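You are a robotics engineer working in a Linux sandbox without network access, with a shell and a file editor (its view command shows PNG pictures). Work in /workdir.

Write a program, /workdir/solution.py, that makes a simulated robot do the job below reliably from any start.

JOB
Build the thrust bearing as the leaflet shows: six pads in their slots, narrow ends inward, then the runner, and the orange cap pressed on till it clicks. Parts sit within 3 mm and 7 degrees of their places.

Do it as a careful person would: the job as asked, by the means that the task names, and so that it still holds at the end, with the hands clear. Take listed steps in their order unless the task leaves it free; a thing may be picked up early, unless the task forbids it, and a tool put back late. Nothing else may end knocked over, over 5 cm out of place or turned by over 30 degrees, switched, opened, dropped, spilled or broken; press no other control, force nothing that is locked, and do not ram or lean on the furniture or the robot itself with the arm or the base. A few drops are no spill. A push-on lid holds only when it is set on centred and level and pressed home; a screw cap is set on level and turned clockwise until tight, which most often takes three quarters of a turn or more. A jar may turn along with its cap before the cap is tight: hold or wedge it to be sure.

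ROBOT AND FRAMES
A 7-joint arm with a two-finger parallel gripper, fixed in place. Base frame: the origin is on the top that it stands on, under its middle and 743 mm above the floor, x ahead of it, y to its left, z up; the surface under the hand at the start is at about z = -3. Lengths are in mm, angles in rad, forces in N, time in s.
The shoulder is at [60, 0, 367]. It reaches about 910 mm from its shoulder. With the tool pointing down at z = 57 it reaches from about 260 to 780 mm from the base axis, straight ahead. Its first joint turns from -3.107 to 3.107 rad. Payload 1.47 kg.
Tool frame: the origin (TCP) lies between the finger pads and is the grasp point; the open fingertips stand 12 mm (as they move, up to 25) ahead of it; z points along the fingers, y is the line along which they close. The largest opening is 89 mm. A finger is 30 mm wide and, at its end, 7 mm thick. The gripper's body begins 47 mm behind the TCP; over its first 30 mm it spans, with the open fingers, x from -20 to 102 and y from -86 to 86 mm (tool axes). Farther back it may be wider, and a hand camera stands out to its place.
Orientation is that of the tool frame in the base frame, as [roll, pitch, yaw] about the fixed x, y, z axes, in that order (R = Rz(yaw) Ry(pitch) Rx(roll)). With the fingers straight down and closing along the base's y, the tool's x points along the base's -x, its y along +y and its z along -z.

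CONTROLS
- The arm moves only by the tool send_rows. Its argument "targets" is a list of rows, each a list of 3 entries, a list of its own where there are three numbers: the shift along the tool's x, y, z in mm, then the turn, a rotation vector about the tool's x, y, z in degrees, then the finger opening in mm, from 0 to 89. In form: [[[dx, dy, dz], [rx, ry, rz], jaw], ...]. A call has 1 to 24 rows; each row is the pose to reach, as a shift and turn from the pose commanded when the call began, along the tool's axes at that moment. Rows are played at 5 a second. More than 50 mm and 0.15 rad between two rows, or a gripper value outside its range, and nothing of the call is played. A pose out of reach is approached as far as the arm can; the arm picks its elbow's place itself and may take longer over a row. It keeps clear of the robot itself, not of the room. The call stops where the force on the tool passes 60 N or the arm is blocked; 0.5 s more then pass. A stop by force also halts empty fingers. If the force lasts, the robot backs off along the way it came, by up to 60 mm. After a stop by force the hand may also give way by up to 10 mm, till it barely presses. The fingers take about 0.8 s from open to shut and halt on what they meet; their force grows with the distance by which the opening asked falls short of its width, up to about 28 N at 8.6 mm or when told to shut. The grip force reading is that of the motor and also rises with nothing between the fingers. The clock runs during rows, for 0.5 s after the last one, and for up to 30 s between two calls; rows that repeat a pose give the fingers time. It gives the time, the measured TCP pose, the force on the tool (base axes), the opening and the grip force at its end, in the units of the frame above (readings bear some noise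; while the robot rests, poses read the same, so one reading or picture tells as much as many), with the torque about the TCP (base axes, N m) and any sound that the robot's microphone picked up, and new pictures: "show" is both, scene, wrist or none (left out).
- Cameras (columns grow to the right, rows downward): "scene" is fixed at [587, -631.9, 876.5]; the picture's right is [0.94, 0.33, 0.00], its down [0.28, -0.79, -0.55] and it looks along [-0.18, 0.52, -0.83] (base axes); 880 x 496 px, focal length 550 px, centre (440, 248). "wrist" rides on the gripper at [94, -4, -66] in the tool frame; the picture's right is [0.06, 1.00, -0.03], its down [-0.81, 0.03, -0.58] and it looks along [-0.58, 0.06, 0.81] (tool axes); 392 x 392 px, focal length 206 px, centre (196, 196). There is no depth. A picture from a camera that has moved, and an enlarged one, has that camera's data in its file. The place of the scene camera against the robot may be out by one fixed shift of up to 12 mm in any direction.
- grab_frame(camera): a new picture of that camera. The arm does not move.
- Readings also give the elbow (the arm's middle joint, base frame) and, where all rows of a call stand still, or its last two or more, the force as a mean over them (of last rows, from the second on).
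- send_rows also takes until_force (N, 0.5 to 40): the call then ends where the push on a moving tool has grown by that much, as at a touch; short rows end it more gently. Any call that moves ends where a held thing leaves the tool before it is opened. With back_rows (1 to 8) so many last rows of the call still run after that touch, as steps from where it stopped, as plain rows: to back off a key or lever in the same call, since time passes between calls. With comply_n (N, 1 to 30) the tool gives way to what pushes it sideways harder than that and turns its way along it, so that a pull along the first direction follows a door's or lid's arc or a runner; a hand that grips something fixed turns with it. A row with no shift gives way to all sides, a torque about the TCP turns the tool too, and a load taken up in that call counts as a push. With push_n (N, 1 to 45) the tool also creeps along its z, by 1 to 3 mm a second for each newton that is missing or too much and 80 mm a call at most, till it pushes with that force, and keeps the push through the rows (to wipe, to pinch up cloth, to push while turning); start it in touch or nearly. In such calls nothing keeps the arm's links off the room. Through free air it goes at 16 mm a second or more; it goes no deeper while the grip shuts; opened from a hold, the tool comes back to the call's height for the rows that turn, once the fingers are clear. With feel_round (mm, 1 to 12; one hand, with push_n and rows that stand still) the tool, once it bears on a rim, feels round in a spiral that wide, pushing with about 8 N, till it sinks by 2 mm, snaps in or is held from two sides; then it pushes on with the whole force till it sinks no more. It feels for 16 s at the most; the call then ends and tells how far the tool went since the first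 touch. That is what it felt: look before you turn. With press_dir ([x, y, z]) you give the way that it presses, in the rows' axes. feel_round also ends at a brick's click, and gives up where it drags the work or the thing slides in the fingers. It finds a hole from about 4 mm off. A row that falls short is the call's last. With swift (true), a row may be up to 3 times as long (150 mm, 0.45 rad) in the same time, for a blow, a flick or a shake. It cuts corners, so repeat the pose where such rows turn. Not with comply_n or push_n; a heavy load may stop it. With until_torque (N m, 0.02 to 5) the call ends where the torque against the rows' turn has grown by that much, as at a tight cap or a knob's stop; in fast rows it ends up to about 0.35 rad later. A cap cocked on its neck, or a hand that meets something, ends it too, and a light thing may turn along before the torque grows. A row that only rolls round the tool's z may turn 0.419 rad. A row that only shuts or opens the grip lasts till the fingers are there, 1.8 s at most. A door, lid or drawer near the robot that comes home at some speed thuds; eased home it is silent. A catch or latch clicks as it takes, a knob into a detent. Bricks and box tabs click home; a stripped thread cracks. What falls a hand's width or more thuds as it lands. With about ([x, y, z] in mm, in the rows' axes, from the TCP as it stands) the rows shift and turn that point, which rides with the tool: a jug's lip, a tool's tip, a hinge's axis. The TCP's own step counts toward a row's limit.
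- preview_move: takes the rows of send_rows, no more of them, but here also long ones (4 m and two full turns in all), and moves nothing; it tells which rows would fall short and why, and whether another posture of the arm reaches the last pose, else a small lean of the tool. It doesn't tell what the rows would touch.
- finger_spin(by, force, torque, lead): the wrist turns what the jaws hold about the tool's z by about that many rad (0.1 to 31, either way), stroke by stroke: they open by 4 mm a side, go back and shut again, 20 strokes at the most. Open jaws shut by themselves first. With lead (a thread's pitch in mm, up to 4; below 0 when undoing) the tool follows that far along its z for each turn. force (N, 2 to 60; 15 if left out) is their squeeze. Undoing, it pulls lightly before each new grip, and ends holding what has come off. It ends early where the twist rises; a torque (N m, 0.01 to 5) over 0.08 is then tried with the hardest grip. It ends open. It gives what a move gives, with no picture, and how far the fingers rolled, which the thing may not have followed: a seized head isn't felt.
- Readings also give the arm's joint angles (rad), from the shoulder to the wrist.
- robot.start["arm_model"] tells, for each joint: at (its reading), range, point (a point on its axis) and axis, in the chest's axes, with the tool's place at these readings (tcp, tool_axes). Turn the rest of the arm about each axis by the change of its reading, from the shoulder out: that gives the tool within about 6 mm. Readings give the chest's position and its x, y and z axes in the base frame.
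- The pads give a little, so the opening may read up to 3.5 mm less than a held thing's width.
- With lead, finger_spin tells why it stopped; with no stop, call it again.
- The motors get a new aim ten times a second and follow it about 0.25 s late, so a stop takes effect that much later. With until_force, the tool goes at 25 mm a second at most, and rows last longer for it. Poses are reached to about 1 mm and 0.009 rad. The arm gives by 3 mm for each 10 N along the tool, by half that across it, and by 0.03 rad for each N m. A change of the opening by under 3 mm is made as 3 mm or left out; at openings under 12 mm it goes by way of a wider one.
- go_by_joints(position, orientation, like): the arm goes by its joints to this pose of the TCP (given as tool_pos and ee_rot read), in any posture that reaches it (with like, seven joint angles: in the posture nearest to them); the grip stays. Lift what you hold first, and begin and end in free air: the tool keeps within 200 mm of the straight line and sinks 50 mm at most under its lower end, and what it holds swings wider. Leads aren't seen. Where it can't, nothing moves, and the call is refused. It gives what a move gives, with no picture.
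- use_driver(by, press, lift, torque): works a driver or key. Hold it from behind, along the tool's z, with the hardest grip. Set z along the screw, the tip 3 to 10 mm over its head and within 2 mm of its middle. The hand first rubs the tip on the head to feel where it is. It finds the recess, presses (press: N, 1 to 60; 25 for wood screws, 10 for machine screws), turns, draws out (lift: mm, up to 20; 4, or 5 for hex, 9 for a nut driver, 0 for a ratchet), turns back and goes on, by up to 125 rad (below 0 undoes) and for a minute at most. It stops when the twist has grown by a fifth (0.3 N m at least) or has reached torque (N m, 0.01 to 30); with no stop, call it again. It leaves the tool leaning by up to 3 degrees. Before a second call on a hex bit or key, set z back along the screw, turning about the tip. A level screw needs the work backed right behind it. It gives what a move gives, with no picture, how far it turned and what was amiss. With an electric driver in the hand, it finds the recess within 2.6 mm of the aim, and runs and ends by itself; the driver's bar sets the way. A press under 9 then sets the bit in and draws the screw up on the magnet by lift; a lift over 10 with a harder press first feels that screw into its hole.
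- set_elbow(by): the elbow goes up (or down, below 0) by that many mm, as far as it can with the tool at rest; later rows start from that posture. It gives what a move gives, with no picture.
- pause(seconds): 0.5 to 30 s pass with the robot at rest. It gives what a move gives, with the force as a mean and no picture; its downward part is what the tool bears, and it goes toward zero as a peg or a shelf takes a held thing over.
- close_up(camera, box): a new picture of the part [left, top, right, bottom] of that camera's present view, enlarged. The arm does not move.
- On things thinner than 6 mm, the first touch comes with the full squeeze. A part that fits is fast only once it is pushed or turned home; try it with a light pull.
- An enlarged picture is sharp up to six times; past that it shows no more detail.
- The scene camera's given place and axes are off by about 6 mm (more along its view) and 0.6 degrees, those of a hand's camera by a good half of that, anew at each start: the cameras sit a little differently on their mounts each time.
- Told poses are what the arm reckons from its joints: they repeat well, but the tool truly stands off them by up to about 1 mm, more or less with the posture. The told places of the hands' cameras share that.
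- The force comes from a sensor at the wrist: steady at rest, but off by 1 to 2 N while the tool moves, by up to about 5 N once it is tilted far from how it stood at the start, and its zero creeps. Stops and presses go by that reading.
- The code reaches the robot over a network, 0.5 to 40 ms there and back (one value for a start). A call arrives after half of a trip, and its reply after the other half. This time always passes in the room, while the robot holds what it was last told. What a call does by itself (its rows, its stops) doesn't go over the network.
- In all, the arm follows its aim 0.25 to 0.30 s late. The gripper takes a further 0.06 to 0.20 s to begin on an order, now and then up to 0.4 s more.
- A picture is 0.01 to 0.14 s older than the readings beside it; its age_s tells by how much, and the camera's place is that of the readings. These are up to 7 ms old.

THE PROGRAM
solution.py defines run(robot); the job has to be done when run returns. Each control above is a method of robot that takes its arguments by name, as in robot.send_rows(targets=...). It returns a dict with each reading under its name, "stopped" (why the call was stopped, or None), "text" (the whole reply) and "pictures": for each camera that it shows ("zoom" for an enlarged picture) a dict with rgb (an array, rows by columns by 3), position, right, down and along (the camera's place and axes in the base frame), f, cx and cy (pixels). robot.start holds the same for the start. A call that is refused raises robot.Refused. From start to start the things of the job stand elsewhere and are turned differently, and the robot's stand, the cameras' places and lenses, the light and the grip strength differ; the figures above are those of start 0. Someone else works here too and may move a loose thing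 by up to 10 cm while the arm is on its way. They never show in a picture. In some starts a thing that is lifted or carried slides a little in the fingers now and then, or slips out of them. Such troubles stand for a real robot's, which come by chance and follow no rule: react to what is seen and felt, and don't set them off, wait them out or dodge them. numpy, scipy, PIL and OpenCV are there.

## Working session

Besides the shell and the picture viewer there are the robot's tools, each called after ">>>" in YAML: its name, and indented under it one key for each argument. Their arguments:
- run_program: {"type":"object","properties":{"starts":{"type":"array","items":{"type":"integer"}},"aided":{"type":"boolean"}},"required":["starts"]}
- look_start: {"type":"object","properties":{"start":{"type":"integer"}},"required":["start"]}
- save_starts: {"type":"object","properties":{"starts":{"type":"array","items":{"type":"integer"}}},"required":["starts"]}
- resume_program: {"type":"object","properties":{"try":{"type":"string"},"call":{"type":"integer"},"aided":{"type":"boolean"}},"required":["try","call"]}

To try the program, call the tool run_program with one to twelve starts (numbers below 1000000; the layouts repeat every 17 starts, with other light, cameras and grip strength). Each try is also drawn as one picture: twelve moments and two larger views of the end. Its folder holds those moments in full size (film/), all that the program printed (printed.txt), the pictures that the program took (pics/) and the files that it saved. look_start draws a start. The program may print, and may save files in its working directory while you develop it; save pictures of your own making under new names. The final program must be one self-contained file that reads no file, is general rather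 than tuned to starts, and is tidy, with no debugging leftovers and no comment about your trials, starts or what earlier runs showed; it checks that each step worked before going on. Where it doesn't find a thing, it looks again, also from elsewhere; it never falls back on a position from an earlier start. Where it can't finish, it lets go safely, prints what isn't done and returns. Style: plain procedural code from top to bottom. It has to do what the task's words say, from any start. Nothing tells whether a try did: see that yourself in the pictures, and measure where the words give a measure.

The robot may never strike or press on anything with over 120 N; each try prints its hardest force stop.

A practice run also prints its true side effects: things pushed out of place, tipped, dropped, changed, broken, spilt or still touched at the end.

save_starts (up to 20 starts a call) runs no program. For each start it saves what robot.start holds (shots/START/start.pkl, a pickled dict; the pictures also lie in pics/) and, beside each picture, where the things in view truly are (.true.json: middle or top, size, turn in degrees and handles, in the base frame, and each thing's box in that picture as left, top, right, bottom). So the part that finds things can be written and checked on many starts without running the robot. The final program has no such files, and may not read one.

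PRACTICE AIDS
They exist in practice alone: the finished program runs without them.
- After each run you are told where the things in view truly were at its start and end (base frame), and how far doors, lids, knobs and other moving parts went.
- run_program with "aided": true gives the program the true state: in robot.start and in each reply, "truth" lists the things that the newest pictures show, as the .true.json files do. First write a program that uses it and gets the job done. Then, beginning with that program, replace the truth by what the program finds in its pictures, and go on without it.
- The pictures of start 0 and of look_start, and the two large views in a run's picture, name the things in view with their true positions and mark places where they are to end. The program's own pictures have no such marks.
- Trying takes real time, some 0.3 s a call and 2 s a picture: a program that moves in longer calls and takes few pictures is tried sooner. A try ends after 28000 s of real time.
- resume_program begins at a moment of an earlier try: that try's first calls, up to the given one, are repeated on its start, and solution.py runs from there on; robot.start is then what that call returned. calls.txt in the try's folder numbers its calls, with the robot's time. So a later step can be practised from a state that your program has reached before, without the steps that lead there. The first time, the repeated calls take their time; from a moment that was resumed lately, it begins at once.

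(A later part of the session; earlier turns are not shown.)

```bash
cd /workdir && cat dev/src/10_head.py dev/src/50_start.py
```

```text
"""Builds the thrust bearing: three pads, the three between them, the runner, the cap.

Things are found roughly by colour and exactly by fitting their edges in enlarged
wrist pictures. A part that lies badly is set upright on the mat and taken anew.
Each part is measured again in the fingers, and once more in its seat.

Poses are 4 x 4 matrices in the base frame, in mm. All that is known is kept in one
dict, w. Parts are drawn at a nominal size and scaled to the measured carrier.
"""
import itertools

import cv2
import numpy as np
from numpy.linalg import inv, norm
from scipy import ndimage
from scipy.optimize import least_squares
from scipy.spatial import ConvexHull
from scipy.spatial.transform import Rotation

UP = np.array([0.0, 0.0, 1.0])
DEG = np.pi / 180

# Nominal sizes. The carrier's origin is the middle of its slotted face; a pad's is
# the root of its tab, with x toward the wide end; the runner's and the cap's are
# the middles of their undersides.
FACE_HEIGHT, DISC_RADIUS, FOOT_RADIUS, SLOT_RADIUS = 28.4, 58.8, 67.0, 41.6
POST_RADIUS, SHOULDER_HEIGHT, NUB_RADIUS, POST_HEIGHT = 9.1, 48.7, 6.1, 59.9
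PAD_OUTLINE = [(-14.2, 9.65), (11.2, 20.8), (13.9, 7.8)]
PAD_TOP = [(-13.55, 9.1), (10.7, 19.8), (13.2, 7.6)]
PAD_HEIGHT, TAB_DEPTH = 14.3, 9.1
RUNNER_RADIUS, RUNNER_DISC, HUB_RADIUS, RUNNER_HEIGHT = 55.8, 10.9, 18.3, 33.2
CAP_RADIUS, CAP_HEIGHT = 14.2, 16.1
BOARD_HALF, BOARD_HEIGHT, RAIL_HALF, RAIL_TOP = (86.0, 101.5), 10.5, (17.1, 2.5), 20.2
GROOVES, RAIL_OFFSET = list(itertools.product((-42.5, 42.5), (-65.0, 0.0, 65.0))), 6.55
LEAFLET_WIDTH, LEAFLET_LEAN, LEAFLET_HEIGHT = 420.0, 155.0, 265.0

# How far the fingers open beyond a part's width to take it and to let it go, and how far
# short of it they are told to shut; how far above its seat a part begins to enter.
GRIP_SPREAD, TIGHT_SPREAD, RELEASE_SPREAD, SQUEEZE = 8.0, 4.0, 4.5, 11.0
LEAST_GAP = 0.8
LEADS = dict(pad=TAB_DEPTH, runner=POST_HEIGHT - PAD_HEIGHT, cap=POST_HEIGHT - SHOULDER_HEIGHT)

# A pull (N) well over a part's weight, which means that it is caught on something.
LIFT_LIMITS = dict(pad=12, runner=24, cap=10)

# Stiffness for fitting a thing that can only slide and turn on the bench.
ON_BENCH = np.diag([0.02, 0.02, 1e5, 1e5, 1e5, 0.02])


# ---------------------------------------------------------------- geometry

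def unit(v):
    return v / np.maximum(norm(v, axis=-1, keepdims=True), 1e-12)


def turn(vector):
    return cv2.Rodrigues(np.array(vector, float))[0]


def turn_vector(R):
    return Rotation.from_matrix(R).as_rotvec()


def swing(a, b):
    """The smallest rotation that takes direction a to direction b."""
    return Rotation.align_vectors([b], [a])[0].as_matrix()


def frame(R=np.eye(3), p=(0, 0, 0)):
    T = np.eye(4)
    T[:3, :3], T[:3, 3] = R, p
    return T


def shifted(T, by):
    return frame(T[:3, :3], T[:3, 3] + by)


def apply(T, points):
    return points @ T[:3, :3].T + T[:3, 3]


def heading(angle):
    return np.array([np.cos(angle), np.sin(angle), 0.0])


def bearing(v):
    return np.arctan2(v[1], v[0])


def wrap(angle, period=2 * np.pi):
    return (angle + period / 2) % period - period / 2


def angle_between(a, b):
    return np.arccos(np.clip(unit(a) @ unit(b), -1, 1))


def apart(A, B):
    """Distance and angle between two poses."""
    return norm(A[:3, 3] - B[:3, 3]), norm(turn_vector(A[:3, :3].T @ B[:3, :3]))


def ramp(x, low, high):
    return np.clip((x - low) / (high - low), 0, 1)


def lattice(xs, ys, zs):
    return np.stack(np.meshgrid(xs, ys, zs, indexing='ij'), -1).reshape(-1, 3).astype(float)


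# ---------------------------------------------------------------- getting ready

def plan_grid(centre, half, cell, z):
    steps = np.arange(-half, half + 0.1, cell)
    return lattice(centre[0] + steps, centre[1] + steps, [z]).reshape(len(steps), -1, 3)


def ring_mean(image, inner, outer, cell):
    steps = np.arange(-(outer // cell), outer // cell + 1) * cell
    radius = np.hypot(*np.meshgrid(steps, steps))
    ring = ((radius >= inner) & (radius <= outer)).astype(float)
    return cv2.filter2D(image, -1, ring / ring.sum(), borderType=cv2.BORDER_CONSTANT)


def blue_ring(w, views):
    """Where a blue ring stands on the green mat, and how clearly."""
    grid = plan_grid([420, 0], 720, 4, w['floor'] + 9)
    blue, green = tint_at(views, 'blue', grid), tint_at(views, 'green', grid)
    ring = ring_mean(blue, 54, 78, 4) - ring_mean(blue + green, 0, 44, 4) - ring_mean(blue, 86, 110, 4)
    score = ring.clip(0) * ring_mean(green, 80, 110, 4)
    return grid.reshape(-1, 3)[score.argmax()], score.max()


def first_look(w, pictures):
    """Finds the carrier roughly, and the bench's front, where most of the mat lies."""
    views = [tinted(view_of(w, picture, name == 'wrist')) for name, picture in pictures.items()]
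    centre, score = max((blue_ring(w, [view]) for view in views), key=lambda found: found[1])
    if score < 0.05:
        return False
    grid = plan_grid(centre, 330, 6, w['floor'])
    green = np.max([tint_at([view], 'green', grid) for view in views], 0)
    green *= norm(grid - centre, axis=2) < 330
    w['front'] = unit(((grid - centre) * green[..., None]).sum((0, 1)) * [1, 1, 0])
    w['side'] = np.sign(np.cross(centre - w['shoulder'], w['front'])[2])
    w['middle'], w['carrier'] = centre, frame(p=[centre[0], centre[1], w['floor'] + FACE_HEIGHT])
    w['leaflet'] = frame(turn(UP * bearing(-w['front'])), centre - 120 * w['front'] - 9 * UP)
    return True


def room_balls(w):
    """Balls on the tall things: the leaflet, the robot's stand and what lies round the mat."""
    sheet = lattice([0], np.linspace(-0.5, 0.5, 25) * LEAFLET_WIDTH, np.linspace(0, 1, 18))
    sheet = sheet * [0, 1, LEAFLET_HEIGHT] + np.outer(sheet[:, 2], [LEAFLET_LEAN, 0, 0]) + [8, 0, 0]
    plate = lattice(np.linspace(-50, 125, 14), np.linspace(-116, 204, 25), [76, 88])
    foot = [120 * heading(a) + z * UP for a in np.arange(-2, 2, 0.12) for z in (10, 30, 50)]
    return np.vstack([balls_at(np.vstack([apply(w['leaflet'], sheet), plate, foot]), 17),
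                      balls_at(w['clutter'], 8)])


def lower_elbow(w):
    """Swings the hand, drawn in and low, away from the shelf, and lays the elbow over to the front."""
    foot = w['shoulder'] * [1, 1, 0] + w['floor'] * UP
    start = bearing(w['tool'][:3, 3] - foot)
    azimuth = bearing(w['carrier'][:3, 3] - foot) + w['side'] * 40 * DEG
    joints = np.array([azimuth, -0.05, 0, 2.2, 0, np.pi - 2.25, 0])
    upright = forward(w['arm'], joints)[0]
    w['rest'] = frame(pointing_down(azimuth + w['side'] * 60 * DEG), foot + 440 * heading(azimuth) + 220 * UP)
    arc = [frame(turn(UP * (angle - start)) @ w['tool'][:3, :3], foot + 280 * heading(angle) + 190 * UP)
           for angle in np.linspace(start, azimuth, 4)]
    if w['side'] * (azimuth - start) > 25 * DEG and all(glide(w, pose) for pose in arc):
        glide(w, frame(w['tool'][:3, :3], upright[:3, 3]))
    return swing_to(w, upright, joints) and swing_to(w, w['rest'], posture(w, w['rest']))


def spot_carrier(w):
    """Looks from above, round the place where it last stood, for the carrier's rough place."""
    for sideways, ahead in ((0, 0), (0, 100), (-150, 0), (150, 0)):
        point = w['carrier'][:3, 3] + sideways * np.cross(UP, w['front']) + ahead * w['front']
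        if go_above(w, point, 0, 3 if w['held'] else 15):
            centre, score = blue_ring(w, [wide_view(w)])
            if score > 0.06:
                return np.array([centre[0], centre[1], w['carrier'][2, 3]])
    return w['carrier'][:3, 3]


def slot_pattern(view, centre):
    """The six dark slots near a centre: their middle, radius and turn, and their contrast."""
    grid = plan_grid(centre, 90, 1, centre[2])
    level = np.log(read_pixels(view['rgb'].mean(2).astype(np.float32), project(view, grid)[0]) + 20)
    dark = ndimage.gaussian_filter(np.minimum(ndimage.black_tophat(level, 11), 0.6), 2.5)
    dark -= ndimage.gaussian_filter(dark, 8)
    best = (0, centre, SLOT_RADIUS, 0)
    for yaw, radius in itertools.product(np.arange(0, 60, 1.5) * DEG, np.arange(34, 50, 0.6)):
        cells = [np.round(60 + radius * heading(yaw + k * np.pi / 3)).astype(int) for k in range(6)]
        score = sum(dark[i:i + 61, j:j + 61] for i, j, _ in cells) / 6
        if score.max() > best[0]:
            best = (score.max(), grid[60:121, 60:121].reshape(-1, 3)[score.argmax()], radius, yaw)
    return best


def adjust_camera(w, views, patterns):
    """Solves for the camera's seat on the hand and the carrier's pose and size together."""
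    yaw = patterns[0][3]
    sixths = np.arange(6) * np.pi / 3
    slots = SLOT_RADIUS * np.array([heading(a) for a in sixths])
    seen = [project(view, middle + radius * np.array(
        [heading(yaw + wrap(own - yaw, np.pi / 3) + a) for a in sixths]))[0]
        for view, (_, middle, radius, own) in zip(views, patterns)]
    doubt = np.array([5, 5, 9, 0.008, 0.008, 0.008])
    sizes = np.r_[doubt, 5, 5, 5, 0.05, 0.05]

    def unpack(x):
        return frame(turn(x[3:6]), x[:3]), frame(turn(UP * x[9]), x[6:9]), x[10]

    def slot_errors(x):
        correction, carrier, scale = unpack(x)
        errors = [x[:6] / doubt]
        for view, pixels in zip(views, seen):
            at, depth = project(dict(view, camera=view['told'] @ correction), apply(carrier, slots * scale))
            errors.append(((at - pixels) * depth[:, None] / view['f']).ravel() * 2)
        return np.concatenate(errors)

    def edge_errors(x, matches):
        correction, carrier, scale = unpack(x)
        errors = [(apply(inv(view['told'] @ correction) @ carrier, points * scale) * planes).sum(1)
                  for view, (points, planes) in zip(views, matches)]
        return np.concatenate(errors + [x[:6] / doubt])

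    x = np.r_[np.zeros(6), np.mean([p[1] for p in patterns], 0), yaw, 1]
    x = least_squares(slot_errors, x, x_scale=sizes, loss='soft_l1', f_scale=2).x
    rounds = [(slice(-6, None), reach) for reach in (2.5, 2, 2, 1.5, 1.5, 1, 1, 0.7)]
    for used, reach in rounds + [(slice(None), reach) for reach in (1, 0.8, 0.6, 0.5, 0.5) + (0.4,) * 7]:
        correction, carrier, scale = unpack(x)
        shape, matches = shape_of(solids_of('carrier', scale)[used], 2.5), []
        for view in views:
            view['camera'] = camera = view['told'] @ correction
            points, across, offset, clear, length = match_edges(view, shape, carrier, reach)
            ray = unit(points + across * offset[:, None] - camera[:3, 3])
            planes = unit(across - ray * (across * ray).sum(1)[:, None]) @ camera[:3, :3]
            weight = np.minimum(length, 3) * clear / (1 + (offset / reach) ** 2)
            matches.append((apply(inv(carrier), points) / scale, planes * np.sqrt(weight)[:, None]))
        x = least_squares(edge_errors, x, x_scale=sizes, args=(matches,)).x
    if min(support([view], shape, unpack(x)[1])[0] for view in views) < 0.4:
        return False
    w['correction'], w['carrier'], w['scale'] = unpack(x)
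    w['floor'] = w['carrier'][2, 3] - FACE_HEIGHT * w['scale']
    return True


def calibrate(w):
    """Looks at the bare carrier from several sides and slants. True if all views agree."""
    looks = [(0, 60, 250, 0, 0), (0, 40, 250, 0, -28), (-40, 72, 210, -60, 0), (-110, 55, 230, 30, 0),
             (180, 75, 230, 0, 25), (110, 55, 230, -30, 0), (40, 72, 210, 60, 0), (0, 85, 230, 0, 30)]
    centre, views, patterns = spot_carrier(w), [], []
    for azimuth, *slant in looks:
        if go_to_any(w, [station(w, centre, azimuth + change, *slant) for change in (0, 20, -20, 40, -40)]):
            view = close_view(w, centre + 12 * UP, 72 if patterns else 95)
            pattern = slot_pattern(view, centre)
            if pattern[0] > 0.15:
                views.append(view)
                patterns.append(pattern)
                centre = np.median([p[1] for p in patterns], 0)
    return len(views) >= 5 and adjust_camera(w, views, patterns)


def new_world(robot):
    start = robot.start
    w = dict(robot=robot, arm=arm_of(start), jaw=89.0, correction=np.eye(4), floor=-5.0, scale=1.0,
             held=None, loose=[], seats=[], shapes={}, failed=[], clutter=np.zeros((0, 3)),
             surveys=0, setbacks=0, clicked=False)
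    note(w, start)
    w['shoulder'] = w['arm']['points'][0]
    w['lens'] = view_of(w, start['pictures']['wrist'])
    w['mount'] = inv(w['tool']) @ w['lens']['told']
    return w
```

```bash
cd /workdir && ls runs/033_start1099/pics | head -30 && cat runs/033_start1099/printed.txt | head -30 && sed -n 1,30p runs/033_start1099/log.txt | cut -c1-160
```

```text
000_scene.json
000_scene.png
000_wrist.json
000_wrist.png
016_wrist.json
016_wrist.png
020_zoom.json
020_zoom.png
023_zoom.json
023_zoom.png
027_zoom.json
027_zoom.png
030_zoom.json
030_zoom.png
034_zoom.json
034_zoom.png
038_zoom.json
038_zoom.png
041_zoom.json
041_zoom.png
045_zoom.json
045_zoom.png
048_wrist.json
048_wrist.png
052_zoom.json
052_zoom.png
055_zoom.json
055_zoom.png
059_zoom.json
059_zoom.png
The bearing is built.
done 8 calx1 surveyx3 layx3 slipx2 travelx2 heldx2 lowerx2 noplanx2 rescuex1
[12 28s] spot_carrier [440.0 -60.0  23.4]
[36 65s] calibrate False [0.0 0.0 0.0] [424.0 -36.0  23.4] yaw0 tilt0 1.0
[39 67s] spot_carrier [500.0 -28.0  23.4]
[63 105s] views [0.74, 0.76, 0.71, 0.75, 0.67, 0.77, 0.73, 0.68]
[63 105s] calibrate True [ 1.0 -2.6  0.1] [495.6 -26.6  24.0] yaw34 tilt0 0.941
[88 138s] map 8 [514.9 695.0] leaf mid [687.4  95.8] -40 1281
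[106 168s] find_carrier 3 0.78 [495.6 -26.6  24.0] yaw34 tilt0
[115 179s]  identify runner True [ 650.0 -128.0] 3 [ 648.2 -127.9    8.0] yaw-51 tilt0 up[ 0.0 -0.0  1.0] 0.73 len3790 twin0.72 2s
[124 190s]  identify cap True [ 618.0 -270.0] 3 [ 629.9 -274.0   -2.4] yaw-50 tilt0 up[-0.0 -0.0  1.0] 0.88 len595 twin0.72 1s
[156 220s]  identify pad True [448.0  70.0] 3 [448.2  71.1   5.7] yaw-115 tilt0 up[0.0 0.0 1.0] 0.92 len786 twin0.66 1s
[156 220s]  identify pad True [332.0  38.0] 3 [333.4  38.6  16.1] yaw138 tilt0 up[0.0 0.0 1.0] 0.83 len686 twin0.62 1s
[156 220s]  identify pad True [226.0 -28.0] 3 [225.8 -27.4   6.1] yaw-77 tilt0 up[ 0.0 -0.0  1.0] 0.82 len743 twin0.63 1s
[156 220s]  identify pad True [328.0  86.0] 3 [329.4  83.5  15.1] yaw-158 tilt1 up[ 0.0 -0.0  1.0] 0.81 len776 twin0.60 1s
[156 220s]  identify pad True [270.0  46.0] 3 [272.8  43.3  15.3] yaw-171 tilt0 up[ 0.0 -0.0  1.0] 0.88 len710 twin0.68 1s
[156 220s]  identify pad True [350.0 164.0] 3 [350.9 166.1   5.7] yaw-33 tilt39 up[ 0.3 -0.6  0.8] 0.87 len685 twin0.66 1s
[156 220s] survey missing [0, 0, 0]
[156 220s] PLAN 8.0 pad [333.4  38.6  16.1] yaw138 tilt0 up[0.0 0.0 1.0] w42 cost1.6 lean0/0 camx-1.0 -> SEAT 32.2s
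[160 258s]  refit True 0.88 d[0.1 0.1 0.0] r[ 0.1 -0.1  0.0]
[162 261s]  refit True 0.89 d[0.1 0.0 0.1] r[-0.0 -0.1 -0.0]
[168 270s]  pick True jaw -0.2 F26.1
[173 275s]  held True 0.88 twin0.61 1 d[-0.3 -0.3  0.1] r[ 0.4 -0.1  0.3] jaw -0.2
[174 275s]  carrier True 0.82 1053 d[-0.1  0.2 -0.0] r[-0.0  0.0 -0.0]
[176 278s]  held True 0.90 twin0.64 1 d[-0.2 -0.1 -0.1] r[-0.1 -0.9 -0.1] jaw -0.2
[177 278s]  carrier True 0.86 838 d[ 0.0  0.0 -0.0] r[-0.0  0.0 -0.0]
[179 282s]  lower -0.5 d[ 0.3  0.0 -0.5] r[0.1 0.2 0.2] [-0.1, -0.1, 0.4] True
[183 286s]  carrier True 0.81 1184 d[-0.2 -0.1 -0.0] r[-0.0  0.0 -0.0]
[183 286s]  seat True pad 0.83 twin0.62 d[ 0.5 -0.1  0.6] r[0.2 0.6 0.2]
[183 286s] PLAN 8.0 pad [329.4  83.5  15.1] yaw-158 tilt1 up[ 0.0 -0.0  1.0] w42 cost1.0 lean1/0 camx-1.0 -> SEAT 30.2s
[187 320s]  refit True 0.89 d[ 0.0  0.1 -0.0] r[ 0.2 -0.2 -0.1]
[189 323s]  refit True 0.91 d[-0.0 -0.1  0.1] r[-0.3  0.1  0.1]
```

```bash
cd /workdir && cat dev/src/90_run.py dev/src/80_handle.py
```

```text
# ---------------------------------------------------------------- the job

def get_ready(w):
    pictures = w['robot'].start['pictures']
    for angle in (0, -60, -60, -60, 0):
        if first_look(w, pictures):
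            break
        glide(w, w['tool'] @ frame(turn(UP * angle * DEG * np.sign(w['arm']['at'][6]))), show='both')
        pictures = w['reading']['pictures']
    else:
        return False
    w['room'] = room_balls(w)
    if not any(lower_elbow(w) for _ in range(3)) or not any(calibrate(w) for _ in range(4)):
        return False
    scale = w['scale']
    for k in range(6):
        pose = frame(turn(UP * k * np.pi / 3)) @ frame(p=[SLOT_RADIUS * scale, 0, 0])
        w['seats'].append(dict(kind='pad', step=k % 2, pose=pose, done=False))
    w['seats'].append(dict(kind='runner', step=2, pose=frame(p=PAD_HEIGHT * scale * UP), done=False))
    w['seats'].append(dict(kind='cap', step=3, pose=frame(p=SHOULDER_HEIGHT * scale * UP), done=False))
    for kind in ('pad', 'runner', 'cap', 'carrier', 'rails'):
        model(w, kind)
    w['grips'] = {kind: grips_of(kind, pinches_of(kind), scale) for kind in ('pad', 'runner', 'cap')}
    return True


def next_seats(w):
    """The open seats of the leaflet's first unfinished step."""
    todo = [seat for seat in w['seats'] if not seat['done']]
    return [seat for seat in todo if seat['step'] == min(other['step'] for other in todo)]


def inspect(w, kind):
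    """Checks from several sides that the seated parts of a kind all still sit right."""
    seats, views = [seat for seat in w['seats'] if seat['kind'] == kind], find_carrier(w)
    for seat in seats:
        if views and not sits_well(w, seat, views):
            check_seat(w, seat)
    return all(seat['done'] for seat in seats)


def make_move(w, move):
    """Takes a part to its seat or, failing that, to the free mat."""
    seat, w['clicked'] = move['seat'], False
    if not pick(w, move):
        w['setbacks'] += 1 / 3
        look_again(w, move['part'])
    elif seat and insert(w, move):
        for attempt in range(3 if seat['kind'] == 'cap' else 0):
            if attempt == 0 or (not w['clicked'] and find_carrier(w)):
                press_cap(w, seat)
        check_seat(w, seat)
        if seat['done']:
            w['setbacks'] = 0
    elif still_held(w):
        lay_down(w, move)
    w['held'] = None


def build(w):
    """Moves one part after the other till all are seated or no way on is found."""
    lost = 0
    for _ in range(70):
        if w['setbacks'] > 4 or (not next_seats(w) and inspect(w, 'cap')):
            return
        kind = next_seats(w)[0]['kind']
        if missing(w, kind) > lost:
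            set_jaw(w, 89)
            survey(w, kind)
            lost = missing(w, kind)
        seats = next_seats(w)
        if not seats or seats[0]['kind'] != kind:
            continue
        move = plan(w, seats, GRIP_SPREAD) or plan(w, seats, TIGHT_SPREAD) or plan_rescue(w, kind)
        if not move:
            w['loose'], lost = [], 0
            w['setbacks'] += 1
        elif kind == 'pad' or not move['seat'] or inspect(w, 'pad' if kind == 'runner' else 'runner'):
            make_move(w, move)


def run(robot):
    w = new_world(robot)
    if not get_ready(w):
        print('Nothing is done: the carrier could not be found and measured.')
        return
    try:
        build(w)
    except robot.Refused as refusal:
        print(f'Stopped, as a move was refused: {refusal}')
        if w['held']:
            lower_blindly(w)
            let_go(w, RELEASE_SPREAD)
    travel(w, w['rest'])
    todo = [seat['kind'] for seat in w['seats'] if not seat['done']]
    if todo:
        print('Not in place: ' + ', '.join(todo) + '.')
    elif not w['clicked']:
        print('All parts are in place, but the cap was not heard to click.')
    else:
        print('The bearing is built.')
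# ---------------------------------------------------------------- handling

def rise(w, back=0):
    """Draws the hand back along the fingers, then lifts it to travelling height."""
    if back:
        glide(w, backed(w['tool'], back), 6)
    glide(w, raised(w, w['tool']), 12)


def still_held(w):
    return -4 < w['reading']['gripper_width'] - w['held']['width'] < 1.5


def refit(w, part):
    """Measures a part again from where the hand is. False if it is no longer there."""
    shape = w['shapes'][part['kind']]
    views = part['views'] + past_post(w, [close_view(w, middle_of(w, part), shape['radius'] + 8)])
    pose = fit(views, shape, part['pose'])
    share, length = support(views[-1:], shape, pose)
    if share > 0.45:
        part.update(pose=pose, views=views[-4:])
    return share > 0.45 or length < 60


def reach_for(w, part, grip):
    """Brings the open fingers round a part, measuring it again on the way. True if they got there."""
    if not travel(w, raised(w, backed(part['pose'] @ grip))) or not refit(w, part):
        return False
    if not glide(w, backed(part['pose'] @ grip), 5, until_force=5) or not refit(w, part):
        return False
    return all(glide(w, backed(part['pose'] @ grip, back), 4, until_force=5) for back in (20, 0))


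def pick(w, move):
    """Takes a part up. True if it came away in the fingers."""
    part, grip, width = move['part'], move['grip'], move['width']
    set_jaw(w, width + move['spread'])
    if reach_for(w, part, grip):
        if move['rough']:
            width = max(set_jaw(w, 0), 5)
        else:
            set_jaw(w, width - SQUEEZE)
        start = w['tool']
        w['held'] = dict(kind=part['kind'], grip=inv(start) @ part['pose'], width=width)
        if still_held(w) and glide(w, shifted(start, 14 * UP), 4, until_force=LIFT_LIMITS[part['kind']]):
            forget(w, part)
            rise(w, 0 if part['kind'] == 'runner' else 18)
            return True
        if still_held(w):
            glide(w, start, 4, until_force=15)
        w['held'] = None
        set_jaw(w, move['width'] + move['spread'])
    w['failed'].append(part['pose'] @ grip)
    rise(w, 25)
    return False


def measure_held(w):
    """Finds how the part sits in the fingers, in case it slid. False if it is not seen there."""
    held = w['held']
    shape = w['shapes'][held['kind']]
    if not still_held(w):
        return False
    middle = apply(w['tool'] @ held['grip'], shape['middle'])
    views = past_post(w, [close_view(w, middle, shape['radius'] + 8)])
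    corners = apply(held['grip'], shape['corners'])
    pinch = frame(p=corners[np.abs(np.abs(corners[:, 1]) - held['width'] / 2).argsort()[:8]].mean(0))
    slides = itertools.product((0, 4, -4), (0, 4, -4, 8), range(-60, 61, 10))
    best = (0, None)
    for aside, ahead, angle in sorted(slides, key=norm):
        slide = pinch @ frame(turn([0, angle * DEG, 0]), [aside, 0, ahead]) @ inv(pinch)
        pose = fit(views, shape, w['tool'] @ slide @ held['grip'], hold=np.eye(6) * 0.5)
        share = support(views, shape, pose)[0]
        if share > best[0] + 0.05:
            best = (share, pose)
        if best[0] > 0.8:
            break
    if best[0] > 0.52:
        held['grip'] = inv(w['tool']) @ right_way_up(views, shape, best[1])
    return best[0] > 0.52


def refit_carrier(w, views):
    """Measures the carrier again from where the hand is. False if it is no longer there."""
    shape = w['shapes']['carrier']
    views.append(close_view(w, w['carrier'][:3, 3], 64 * w['scale']))
    pose = fit(views, shape, w['carrier'], hold=ON_BENCH)
    share, length = support(views[-1:], shape, pose)
    if share > 0.45 and length > 80:
        w['carrier'] = pose
    return share > 0.45 or length <= 80


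def tool_for(w, move):
    """The tool pose that brings the held part to the move's goal."""
    goal = w['carrier'] @ move['goal'] if move['seat'] else move['goal']
    return goal @ inv(w['held']['grip'])


def lower(w, move, force):
    """Brings the held part over its goal and down till it bears. Gives the height left, or None.

    On the mat the part stays a trifle above its goal if the hand would touch first.
    """
    held, views = w['held'], []
    lead = LEADS[held['kind']] * w['scale'] + 5 if move['seat'] else 8
    boxes = hand_boxes(held['width'], held['width'] + 3)
    if not go_to_any(w, [raised(w, backed(tool_for(w, move), back)) for back in (0, 32)], 0):
        return None
    for stride in (5, 2):
        if not measure_held(w):
            return None
        if move['seat'] and not refit_carrier(w, views):
            find_carrier(w)
            return None
        tool = tool_for(w, move)
        gap = hand_gap(w, boxes, tool, things_near(w, apply(tool, 20 * UP), None))
        if gap < (-0.5 if move['seat'] else -4) or apart(w['tool'], tool)[1] > 10 * DEG:
            return None
        if not glide(w, shifted(tool, lead * UP), stride, until_force=5):
            return None
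    short = gap < 0 and not move['seat']
    glide(w, shifted(tool, (0.5 - gap if short else -3 - force) * UP), 2.5, until_force=force)
    return w['tool'][2, 3] - tool[2, 3] if (short or w['reading']['stopped']) and still_held(w) else None


def let_go(w, spread):
    """Opens by that much and leaves. Gives the part as it should now lie."""
    held, w['held'] = w['held'], None
    part = dict(kind=held['kind'], pose=w['tool'] @ held['grip'], views=[])
    set_jaw(w, held['width'] + spread)
    rise(w, 26)
    return part


def ways_down(w, move):
    """The planned way to set the held part on the free mat, then any others that the hand can go."""
    if not move['seat']:
        yield move
    for _, poses in layovers(w, dict(w['held'], pose=w['tool'] @ w['held']['grip'])):
        things = things_near(w, poses[0][:3, 3], None)
        tools = [pose @ inv(w['held']['grip']) for pose in poses]
        costs = [tightness(w, tool, w['held']['width'], 2, things) + 0.1 * apart(w['tool'], tool)[1]
                 for tool in tools]
        fitting = [k for k in np.argsort(costs) if np.isfinite(costs[k]) and can_reach(w, tools[k])]
        yield from (dict(seat=None, goal=poses[k]) for k in fitting[:2])


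def lower_blindly(w):
    """Takes the held part over the free mat just as it hangs, and down till it touches."""
    spot, own = free_spot(w, None), shifted(w['tool'], -(w['tool'] @ w['held']['grip'])[:3, 3])
    yaws = sorted(np.arange(-180, 180, 15) * DEG, key=abs)
    tools = [frame(turn(UP * yaw), spot + 10 * UP) @ own for yaw in yaws]
    go_to_any(w, (raised(w, tool) for tool in tools if can_reach(w, tool)), 0)
    corners = box_corners(hand_boxes(w['held']['width'], w['held']['width'] + RELEASE_SPREAD))
    height = apply(w['tool'], corners)[:, 2].min() - w['floor']
    glide(w, shifted(w['tool'], (0.5 - height) * UP), 5, until_force=4)


def lay_down(w, move):
    """Sets the held part on the free mat, lets go and looks how it lies."""
    for way in [] if move['rough'] else ways_down(w, move):
        if not still_held(w) or lower(w, way, 4) is not None:
            break
        rise(w)
    else:
        lower_blindly(w)
    if still_held(w):
        width, things = w['held']['width'], things_near(w, apply(w['tool'], 20 * UP), None)
        roomy = hand_gap(w, hand_boxes(width + 6, width + 18), w['tool'], things) > 0
        w['failed'].append(w['tool'])
        look_again(w, let_go(w, 18 if roomy else RELEASE_SPREAD))


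def insert(w, move):
    """Lowers the held part into its seat and lets go. True if it went in."""
    for _ in range(4):
        if not still_held(w):
            break
        left = lower(w, move, 8)
        if left is not None and -2.5 < left < (10.2 * w['scale'] if move['seat']['kind'] == 'cap' else 2):
            let_go(w, RELEASE_SPREAD)
            return True
        rise(w)
    return False


def press_cap(w, seat):
    """Presses on the cap's middle with shut fingers and listens for the click."""
    set_jaw(w, 0)
    height = seat['pose'][2, 3] + CAP_HEIGHT * w['scale'] + tip_reach(0)
    yaws = bearing(w['tool'][:3, 0]) + np.array([0, 45, -45, 90, -90, 135, -135, 180]) * DEG
    above = [frame(pointing_down(yaw), w['carrier'][:3, 3] + (height + 25) * UP) for yaw in yaws]
    if not go_to_any(w, above) or not refit_carrier(w, []):
        return
    glide(w, frame(w['tool'][:3, :3], w['carrier'][:3, 3] + (height - 8) * UP), 3, until_force=6)
    if w['reading']['stopped'] and abs(w['tool'][2, 3] - w['carrier'][2, 3] - height - 4) < 8:
        note(w, w['robot'].send_rows(targets=[[[0, 0, 0], [0, 0, 0], 0]] * 15, push_n=45))
        if not w['clicked']:
            note(w, w['robot'].send_rows(targets=[[[0, 0, 2.5], [0, 0, 0], 0]] * 5))
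    glide(w, shifted(w['tool'], 45 * UP), 5)


def sits_well(w, seat, views):
    shape, views = w['shapes'][seat['kind']], past_post(w, views)
    pose = right_way_up(views, shape, fit(views, shape, w['carrier'] @ seat['pose'], hold=np.eye(6) * 0.5))
    return support(views, shape, pose)[0] > 0.45 and in_seat(w, seat, pose)


def check_seat(w, seat):
    """Looks whether the seat's part sits right; if that is in doubt, finds out how it lies."""
    mark(w, seat, True)
    views = []
    if not (refit_carrier(w, views) and sits_well(w, seat, views)):
        views = find_carrier(w)
        if not (views and sits_well(w, seat, views)):
            mark(w, seat, False)
            search_round(w, seat['kind'], w['carrier'][:3, 3])
```

```bash
cd /workdir && python3 - <<'E'
from PIL import Image
import glob
fs=['016_wrist','020_zoom','023_zoom','027_zoom','030_zoom','034_zoom','038_zoom','041_zoom','045_zoom','048_wrist']
W=Image.new('RGB',(5*300,600))
for i,f in enumerate(fs):
    im=Image.open(f'runs/033_start1099/pics/{f}.png').convert('RGB').resize((300,300))
    W.paste(im,((i%5)*300,(i//5)*300))
W.save('/tmp/m1099.png')
E
```

```text
(no output)
```

View /tmp/m1099.png

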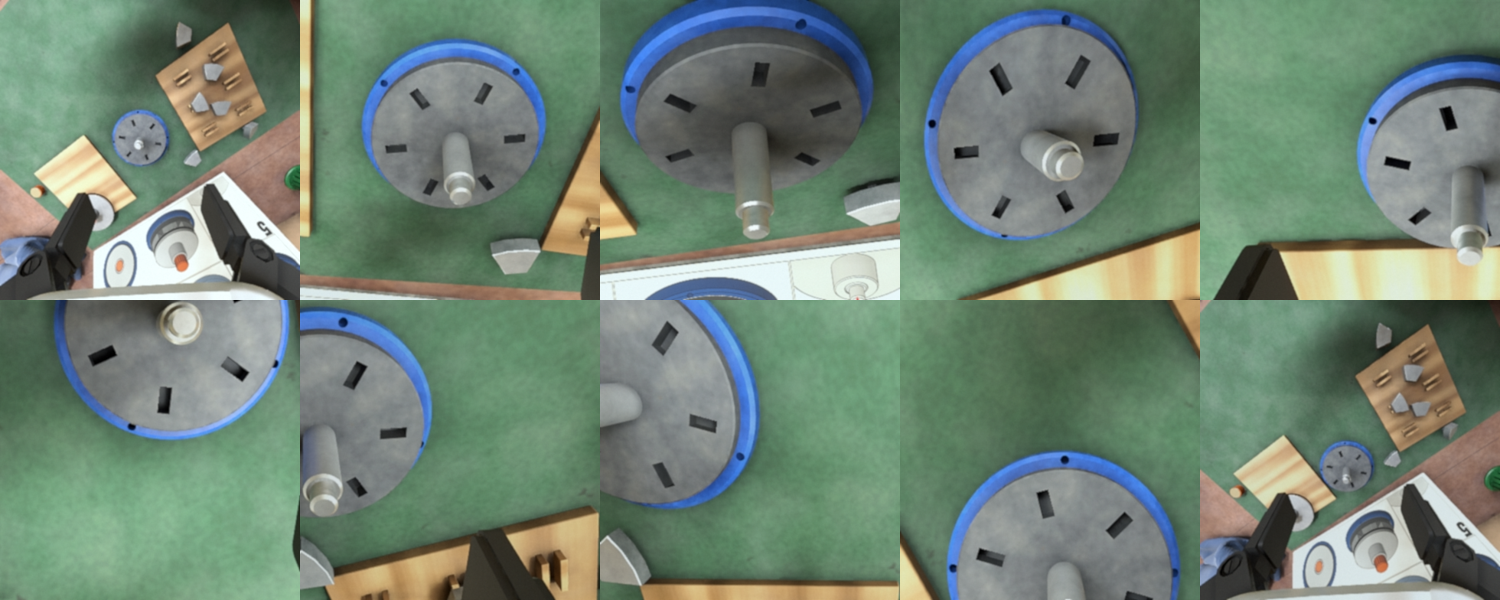

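```bash
cd /workdir && for s in 1003 1071 1050; do echo == $s; cat runs/033_start$s/printed.txt; grep -nE 'lower None|lower False|held False|slip|carrier False' runs/033_start$s/log.txt | cut -c1-170 | head -14; done
```

```text
== 1003
The bearing is built.
done 8 surveyx1 lowerx4 layx1
== 1071
The bearing is built.
done 8 surveyx2 lowerx3 layx4 travelx1 pickx1
94:[360 569s]  lower None d[33.1 18.4  7.9] r[  62.5 -109.0 -126.9] [-1.7, -0.2, -1.1] False
== 1050
The bearing is built.
done 8 surveyx1 lowerx1 layx3
```

```bash
cd /workdir && cat dev/dbg.py | head -150
```

```text
import pickle, time, traceback
from PIL import Image, ImageDraw
np.set_printoptions(suppress=True, precision=1, floatmode='fixed', linewidth=200)
_LOG=open('log.txt','w'); _S={'w':None,'n':0,'sup':None,'depth':0,'notes':[]}
def L(*a):
    print(f"[{_S['n']} {_S['w']['reading']['clock'] if _S['w'] else 0:.0f}s]"+' '*_S['depth'],*a,file=_LOG,flush=True)
def slim(v):
    if isinstance(v, dict): return {k: slim(x) for k, x in v.items() if k not in ('robot','tints','level','open','grain','pictures','maps','grips','shapes')}
    if isinstance(v, list): return [slim(x) for x in v]
    return v
class Spy:
    def __init__(s, robot): s.r=robot; s.start=robot.start; s.Refused=robot.Refused
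    def __getattr__(s, name):
        def call(**kw):
            _S['n']+=1
            try: rep=getattr(s.r,name)(**kw)
            except s.r.Refused as e:
                _S['n']-=1; L('REFUSED',name,np.round(kw.get('position',0)),str(e)[:70]); _S['notes'].append('refused'); raise
            if rep.get('stopped') and 'as was asked' not in rep['stopped']: L('STOP',name,rep['stopped'][:90],rep.get('tool_pos')); _S['notes'].append('slip' if 'left the tool' in rep['stopped'] else 'STOP:'+rep['stopped'][15:45])
            for line in rep['text'].split('\n'):
                if any(k in line for k in ('heard','click','thud','out of reach','fall short')): L('TEXT',line[:160])
            if 'push_n' in kw: L('PUSH',rep['tool_pos'],rep['ft_force'],rep.get('heard'))
            return rep
        return call
def ps(T): return f"{T[:3,3]} yaw{bearing(T[:3,0])/DEG:.0f} tilt{np.arccos(np.clip(T[2,2],-1,1))/DEG:.0f}"
def dd(A,B):
    return f"d{B[:3,3]-A[:3,3]} r{turn_vector(B[:3,:3]@A[:3,:3].T)/DEG}"
def overlay(tag,views,shape,T):
    ims=[]
    for v in views:
        im=Image.fromarray(v['rgb']); d=ImageDraw.Draw(im); P=apply(T,shape['points'][shown_edges(shape,apply(inv(T),v['camera'][:3,3]))])
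        for u,x in project(v,P[in_sight(v,P)])[0]: d.point([u+.5,x+.5],fill=(255,0,0)); d.point([u+1.5,x+.5],fill=(255,0,0))
        ims.append(np.array(im))
    if ims: Image.fromarray(np.hstack(ims)).save(f"o{_S['n']:03d}_{tag}.jpg",quality=88)
def hook(name,after,before=None):
    f=globals()[name]
    def g(*a,**k):
        b=before(*a,**k) if before else None; t=time.process_time(); r=f(*a,**k); _S['dt']=time.process_time()-t
        after(r,b,*a,**k); return r
    globals()[name]=g
def bad(tag,r=False):
    if not r: _S['notes'].append(tag)
def dump(tag,**k): pickle.dump(slim(dict(k,w=_S['w'])),open(f"d{_S['n']:03d}_{tag}.pkl",'wb'))
hook('new_world',lambda r,b,*a:_S.update(w=r))
_support=support
hook('support',lambda r,b,views,shape,T:_S.update(sup=r,sv=(views,shape,T),nsup=_S.get('nsup',0)+1))
hook('calibrate',lambda r,b,w:(L('calibrate',r,w['correction'][:3,3],ps(w['carrier']),round(w['scale'],3)),bad('cal',r)))
hook('spot_carrier',lambda r,b,w:L('spot_carrier',r))
hook('find_carrier',lambda r,b,w:(L('find_carrier',len(r),round(_S['sup'][0],2),ps(w['carrier'])),bad('findcar',r)))
hook('map_bench',lambda r,b,w,v:(L('map',len(v),2*w['mat half'],'leaf mid',apply(w['leaflet'],np.array([96,0,0]))[:2],round(bearing(w['leaflet'][:3,0])/DEG-90),len(w['clutter']))))
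hook('map_boards',lambda r,b,w,v:(w.update(overviews=v),dump('map')))
def _ident(r,b,w,kind,spot,views):
    sh=w['shapes'][kind]; best=max(_S['cands'],key=lambda c:c[0],default=None); got=missing(w,kind)<b
    if got or (best and best[0]>0.47) or not _S.get('round'):
        L(' identify',kind,got,spot[:2].round(),len(views),best and (ps(best[2])+f" up{best[2][2,:3]} {best[0]:.2f} len{best[1]:.0f} twin{best[3]:.2f}"),f"{_S['dt']:.0f}s")
        if best: overlay(f'loc{spot[0]:.0f}',views,sh,best[2])
def _twin(r,b,views,shape,T):
    a=_support(views,shape,r); o=_support(views,shape,T if r is not T else fit(views,shape,T@shape['upturn'],hold=np.eye(6)*0.5))[0]
    _S.setdefault('cands',[]).append((*a,r,o)); _S['twin']=f"{a[0]:.2f} twin{o:.2f}"+(' FLIP' if r is not T else ''); _S['rw']=(views,shape,r)
hook('right_way_up',_twin)
hook('identify',_ident,lambda w,kind,*a:(_S.update(cands=[]),missing(w,kind))[1])
hook('search_round',lambda r,b,w,k,c:(_S.update(round=0),b and L('search_round',c[:2].round(),missing(w,k))),lambda w,k,c:(_S.update(round=1),missing(w,k))[1])
hook('plan_rescue',lambda r,b,w,k:(L('RESCUE',r and ps(r['part']['pose'])+f" w{r['width']:.0f} cost{r['cost']:.1f} lean{np.arccos(-(r['part']['pose']@r['grip'])[2,2].clip(-1,1))/DEG:.0f}",f"{_S['dt']:.0f}s"),r and bad('rescue')))
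hook('lower_blindly',lambda r,b,w:L(' blind',ps(w['tool']),bool(w['reading']['stopped'])))
hook('survey',lambda r,b,w,k:(L('survey missing',[missing(w,k) for k in('pad','runner','cap')]),bad('survey')))
hook('plan',lambda r,b,w,seats,sp:(L('PLAN',sp,r and (r['part']['kind']+' '+ps(r['part']['pose'])+f" up{r['part']['pose'][2,:3]} w{r['width']/w['scale']:.0f} cost{r['cost']:.1f} lean{np.arccos(-(r['part']['pose']@r['grip'])[2,2])/DEG:.0f}/{np.arccos(-(r['goal']@r['grip'])[2,2].clip(-1,1))/DEG:.0f} camx{r['grip'][0,0]:.1f} -> "+('SEAT' if r['seat'] else ps(r['goal']))),f"{_S['dt']:.1f}s"),bad('noplan',r),r and bad('lay',r['seat']),(not r or not r['seat']) and dump('plan')))
hook('refit',lambda r,b,w,p:(L(' refit',r,round(_S['sup'][0],2),dd(b,p['pose'])),bad('refit',r),r or overlay('refit',*_S['sv'])),lambda w,p:p['pose'])
hook('pick',lambda r,b,w,m:(L(' pick',r,f"jaw {w['reading']['gripper_width']-m['width']:.1f} F{w['reading']['gripper_force']}"),bad('pick',r)))
hook('measure_held',lambda r,b,w:(L(' held',r,_S['twin'] if r else '',_S['nsup']-b[1]-2,dd(b[0],w['held']['grip']),f"jaw {w['reading']['gripper_width']-w['held']['width']:.1f}"),bad('held',r),overlay('held',_S['sv'][0],_S['sv'][1],w['tool']@w['held']['grip'])),lambda w:(w['held']['grip'],_S['nsup']))
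hook('refit_carrier',lambda r,b,w,v:(L(' carrier',r,round(_S['sup'][0],2),round(_S['sup'][1]),dd(b,w['carrier'])),bad('car',r),overlay('car',*_S['sv'])),lambda w,v:w['carrier'])
hook('lower',lambda r,b,w,m,f:(L(' lower',r if r is None else round(r,1),dd(tool_for(w,m),w['tool']),w['reading']['ft_force'],bool(w['reading']['stopped'])),bad('lower',r is not None and (r<2 or w['held']['kind']=='cap'))))
hook('travel',lambda r,b,w,t:r or (L(' travel FAILED',ps(t),ps(w['tool'])),bad('travel')))
hook('press_cap',lambda r,b,w,s:(L(' press',w['clicked']),bad('noclick',w['clicked'])))
hook('sits_well',lambda r,b,w,s,v:(L(' seat',r,s['kind'],_S['twin'],dd(w['carrier']@s['pose'],_S['rw'][2])),bad('seat',r),r or overlay('seat',*_S['rw'])))
def empties(w,views):
    sh=w['shapes']['pad']; o=[]
    for s in w['seats'][:6]:
        if not s['done'] and views:
            T=fit(views,sh,w['carrier']@s['pose'],hold=np.eye(6)*0.5); a,b=support(views,sh,T); o.append((round(a,2),round(b),bool(in_seat(w,s,T))))
    if o: L(' empty',*max(o))
hook('glide',lambda r,b,w,g,*a,**k: r or k.get('until_force') in (4,6,8) or L(' glide short',dd(g,w['tool']),w['reading']['ft_force'],w['reading']['moment'],(w['reading']['stopped'] or '')[:60]))
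hook('adjust_camera',lambda r,b,w,v,p:L('views',[round(float(support([x],shape_of(solids_of('carrier',w['scale']),2.5),w['carrier'])[0]),2) for x in v]))
_run=run
def run(robot):
    try: _run(Spy(robot))
    except Exception: L(traceback.format_exc()); print(traceback.format_exc()[-600:]); dump('crash')
    w=_S['w']; print('done',sum(s['done'] for s in w['seats']),' '.join(f'{k}x{n}' for k,n in __import__('collections').Counter(_S['notes']).items()))
```

```bash
cd /workdir; for s in 1003 1071 1050; do echo == $s; grep -E ' lower (None|[2-9]|1[0-9]\.)' runs/033_start$s/log.txt | sed -E 's/ +/ /g' | cut -c1-130 | head -8; done
```

```text
== 1003
[271 472s] lower 2.6 d[ 0.3 -0.0 2.6] r[ 0.1 0.3 -0.3] [-1.1, 0.4, 0.7] True
[282 484s] lower 2.7 d[-0.0 0.4 2.7] r[-0.4 0.2 -0.0] [-0.5, 0.2, 0.3] True
[293 497s] lower 2.6 d[0.3 0.3 2.6] r[-0.0 0.1 -0.2] [-0.7, 0.2, 0.4] True
[304 510s] lower 2.8 d[0.2 0.5 2.8] r[-0.0 0.1 -0.2] [-0.8, 0.4, 0.7] True
[490 791s] lower 9.1 d[-0.1 -0.1 9.1] r[ 0.1 0.4 -0.2] [-0.4, 0.3, 0.1] True
== 1071
[240 376s] lower 2.3 d[-0.4 0.5 2.3] r[-0.1 0.1 -0.4] [-1.5, 0.0, 0.8] True
[251 388s] lower 2.4 d[-0.4 0.9 2.4] r[-0.0 0.2 -0.2] [-1.6, 0.3, 0.7] True
[360 569s] lower None d[33.1 18.4 7.9] r[ 62.5 -109.0 -126.9] [-1.7, -0.2, -1.1] False
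== 1050
[239 437s] lower 5.4 d[-0.2 -0.0 5.4] r[0.0 0.2 0.2] [0.5, -0.2, -0.7] True
[522 877s] lower 8.9 d[-0.0 -0.9 8.9] r[-0.0 0.0 0.2] [-1.0, 0.1, 1.2] True
```

```bash
cd /workdir && awk -F'[][ ]' '$2>=235 && $2<=365' runs/033_start1003/log.txt | sed -E 's/ +/ /g; s/\[ /[/g' | cut -c1-150; echo; awk -F'[][ ]' '$2>=215 && $2<=270' runs/033_start1071/log.txt | sed -E 's/ +/ /g; s/\[ /[/g' | cut -c1-150
```

```text
[235 387s] carrier True 0.79 1465 d[-0.0 0.0 -0.0] r[0.0 0.0 -0.0]
[237 391s] held True 0.93 twin0.67 1 d[-0.1 -0.3 0.3] r[0.3 -0.0 0.2] jaw -0.2
[238 391s] carrier True 0.78 1438 d[0.1 -0.1 -0.0] r[0.0 -0.0 0.0]
[240 395s] lower -0.3 d[0.6 -0.3 -0.3] r[0.1 -0.1 0.0] [0.0, 0.3, 0.0] True
[244 400s] carrier True 0.75 1947 d[-0.0 0.0 -0.0] r[0.0 -0.0 -0.0]
[244 400s] seat True pad 0.75 twin0.62 d[0.2 -0.1 0.4] r[0.2 0.5 0.0]
[244 400s] PLAN 8.0 pad [228.8 -21.0 16.7] yaw57 tilt1 up[0.0 0.0 1.0] w42 cost5.1 lean35/35 camx-0.8 -> SEAT 25.8s
[250 434s] refit True 0.85 d[0.1 -0.1 0.0] r[0.0 -0.1 -0.0]
[252 437s] refit True 0.9 d[0.1 -0.1 0.0] r[-0.1 -0.1 -0.0]
[258 447s] pick True jaw -0.2 F28.1
[265 464s] held True 0.86 twin0.57 1 d[0.9 0.1 -1.0] r[-0.2 -2.1 -0.6] jaw -0.2
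[266 464s] carrier True 0.78 1580 d[-0.2 -0.0 -0.0] r[0.0 0.0 0.1]
[268 468s] held True 0.88 twin0.67 1 d[0.2 0.1 -0.2] r[-0.4 -0.4 -0.4] jaw -0.2
[269 468s] carrier True 0.76 1543 d[0.1 -0.0 -0.0] r[0.0 -0.0 -0.0]
[271 472s] lower 2.6 d[0.3 -0.0 2.6] r[0.1 0.3 -0.3] [-1.1, 0.4, 0.7] True
[276 477s] held True 0.89 twin0.56 1 d[0.0 -0.0 -0.6] r[-0.1 -0.2 -0.2] jaw -0.2
[277 477s] carrier True 0.78 1567 d[0.0 0.1 -0.0] r[0.0 0.0 0.0]
[279 481s] held True 0.86 twin0.62 1 d[0.1 0.2 0.4] r[-0.0 -0.4 -0.0] jaw -0.2
[280 481s] carrier True 0.77 1523 d[-0.0 -0.1 -0.0] r[0.0 -0.0 -0.1]
[282 484s] lower 2.7 d[-0.0 0.4 2.7] r[-0.4 0.2 -0.0] [-0.5, 0.2, 0.3] True
[287 490s] held True 0.89 twin0.60 1 d[0.0 0.2 -0.1] r[-0.2 0.0 -0.0] jaw -0.2
[288 490s] carrier True 0.79 1553 d[-0.3 -0.0 -0.0] r[0.0 0.0 0.1]
[290 494s] held True 0.88 twin0.60 1 d[-0.2 -0.5 0.1] r[-0.1 -0.4 -0.1] jaw -0.2
[291 494s] carrier True 0.76 1521 d[0.2 -0.1 -0.0] r[0.0 -0.0 0.0]
[293 497s] lower 2.6 d[0.3 0.3 2.6] r[-0.0 0.1 -0.2] [-0.7, 0.2, 0.4] True
[298 502s] held True 0.90 twin0.54 1 d[0.1 0.3 -0.3] r[-0.0 -0.1 -0.1] jaw -0.2
[299 502s] carrier True 0.79 1560 d[-0.2 0.2 -0.0] r[0.0 0.0 -0.0]
[301 507s] held True 0.89 twin0.63 1 d[-0.1 -0.1 -0.1] r[-0.1 -0.3 -0.0] jaw -0.2
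[302 507s] carrier True 0.78 1515 d[0.2 -0.1 -0.0] r[0.0 -0.0 -0.0]
[304 510s] lower 2.8 d[0.2 0.5 2.8] r[-0.0 0.1 -0.2] [-0.8, 0.4, 0.7] True
[310 519s] held True 0.90 twin0.61 1 d[-1.0 0.3 0.8] r[0.0 -0.5 -0.2] jaw -0.2
[312 524s] held True 0.91 twin0.61 1 d[-0.2 0.0 -0.1] r[-0.2 -0.8 -0.1] jaw -0.2
[314 527s] lower 0.9 d[-0.1 -0.7 0.9] r[0.1 -0.2 -0.1] [-0.4, 0.1, 0.2] True
[328 543s] identify pad True [342.0 -377.0] 3 [341.9 -375.7 6.3] yaw60 tilt0 up[-0.0 -0.0 1.0] 0.91 len894 twin0.70 2s
[328 543s] PLAN 8.0 pad [341.9 -375.7 6.3] yaw60 tilt0 up[-0.0 -0.0 1.0] w42 cost0.8 lean0/0 camx1.0 -> SEAT 1.6s
[332 550s] refit True 0.9 d[-0.0 -0.0 0.1] r[-0.0 -0.0 -0.0]
[334 554s] refit True 0.92 d[0.0 0.0 -0.0] r[-0.0 -0.0 0.0]
[340 564s] pick True jaw -0.2 F27.6
[345 570s] held True 0.92 twin0.59 1 d[0.2 0.9 0.4] r[-0.1 0.2 0.9] jaw -0.2
[346 570s] carrier True 0.81 1267 d[0.4 0.4 -0.0] r[-0.0 0.0 0.1]
[348 574s] held True 0.92 twin0.60 1 d[0.0 -0.3 -0.4] r[0.2 0.2 0.2] jaw -0.2
[349 574s] carrier True 0.73 683 d[-0.0 -0.1 -0.0] r[0.0 0.0 0.0]
[351 578s] lower 0.3 d[0.3 0.2 0.3] r[0.0 0.0 -0.0] [-0.2, -0.6, 0.2] True
[355 583s] carrier True 0.81 1874 d[-0.2 -0.2 -0.0] r[-0.0 0.0 -0.1]
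[355 583s] seat True pad 0.91 twin0.56 d[-0.0 0.2 0.1] r[-0.4 -0.0 0.4]
[355 583s] PLAN 8.0 pad [387.0 28.1 16.8] yaw-36 tilt39 up[0.3 0.6 0.8] w28 cost1.4 lean15/40 camx0.0 -> [342.0 -376.0 6.4] yaw-30 tilt0 8.7s
[359 597s] refit True 0.86 d[0.0 -0.1 0.1] r[0.0 0.0 0.0]
[361 601s] refit True 0.83 d[-0.0 -0.1 0.0] r[0.1 -0.0 0.0]

[219 339s] refit True 0.91 d[0.2 0.1 0.2] r[0.0 0.2 -0.2]
[221 343s] refit True 0.9 d[-0.1 -0.0 -0.1] r[-0.0 -0.1 0.1]
[227 352s] pick True jaw -0.2 F23.6
[234 368s] held True 0.85 twin0.57 1 d[0.8 -0.4 -1.1] r[-0.6 -2.6 0.6] jaw -0.2
[235 368s] carrier True 0.7 1423 d[0.0 -0.2 -0.0] r[0.0 -0.0 0.0]
[237 372s] held True 0.86 twin0.61 1 d[0.0 -0.2 0.0] r[-0.7 -1.0 -0.8] jaw -0.2
[238 372s] carrier True 0.71 1376 d[0.1 -0.1 0.0] r[-0.0 -0.0 -0.0]
[240 376s] lower 2.3 d[-0.4 0.5 2.3] r[-0.1 0.1 -0.4] [-1.5, 0.0, 0.8] True
[245 381s] held True 0.81 twin0.59 1 d[0.1 0.1 0.1] r[-0.5 0.2 -1.2] jaw -0.2
[246 381s] carrier True 0.71 1380 d[-0.0 0.0 0.0] r[0.0 -0.0 0.0]
[248 385s] held True 0.88 twin0.62 1 d[-0.5 0.4 0.3] r[-0.9 -0.3 -0.1] jaw -0.2
[249 385s] carrier True 0.7 1364 d[-0.2 0.0 0.0] r[-0.0 -0.0 -0.0]
[251 388s] lower 2.4 d[-0.4 0.9 2.4] r[-0.0 0.2 -0.2] [-1.6, 0.3, 0.7] True
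[256 393s] held True 0.85 twin0.61 1 d[-0.1 -0.2 -0.0] r[-0.3 0.2 -0.4] jaw -0.2
[257 393s] carrier True 0.71 1386 d[0.2 -0.1 0.0] r[0.0 -0.0 0.0]
[259 397s] held True 0.94 twin0.59 1 d[-0.4 0.1 0.5] r[0.5 0.4 1.0] jaw -0.2
[260 397s] carrier True 0.72 1364 d[-0.1 0.1 0.0] r[-0.0 -0.0 -0.0]
[262 400s] lower 1.2 d[-0.3 0.6 1.2] r[0.3 -0.1 0.0] [-1.5, 0.0, 0.7] True
[266 405s] carrier True 0.73 2002 d[0.1 0.0 0.0] r[-0.0 -0.0 -0.0]
[266 405s] seat True pad 0.63 twin0.57 d[-0.0 0.3 0.9] r[-0.1 -0.4 0.0]
[266 405s] PLAN 8.0 pad [470.6 39.8 11.9] yaw-74 tilt90 up[0.4 -0.9 -0.0] w14 cost2.7 lean1/51 camx0.9 -> [346.0 -384.0 6.5] yaw-85 tilt39 11.5s
```

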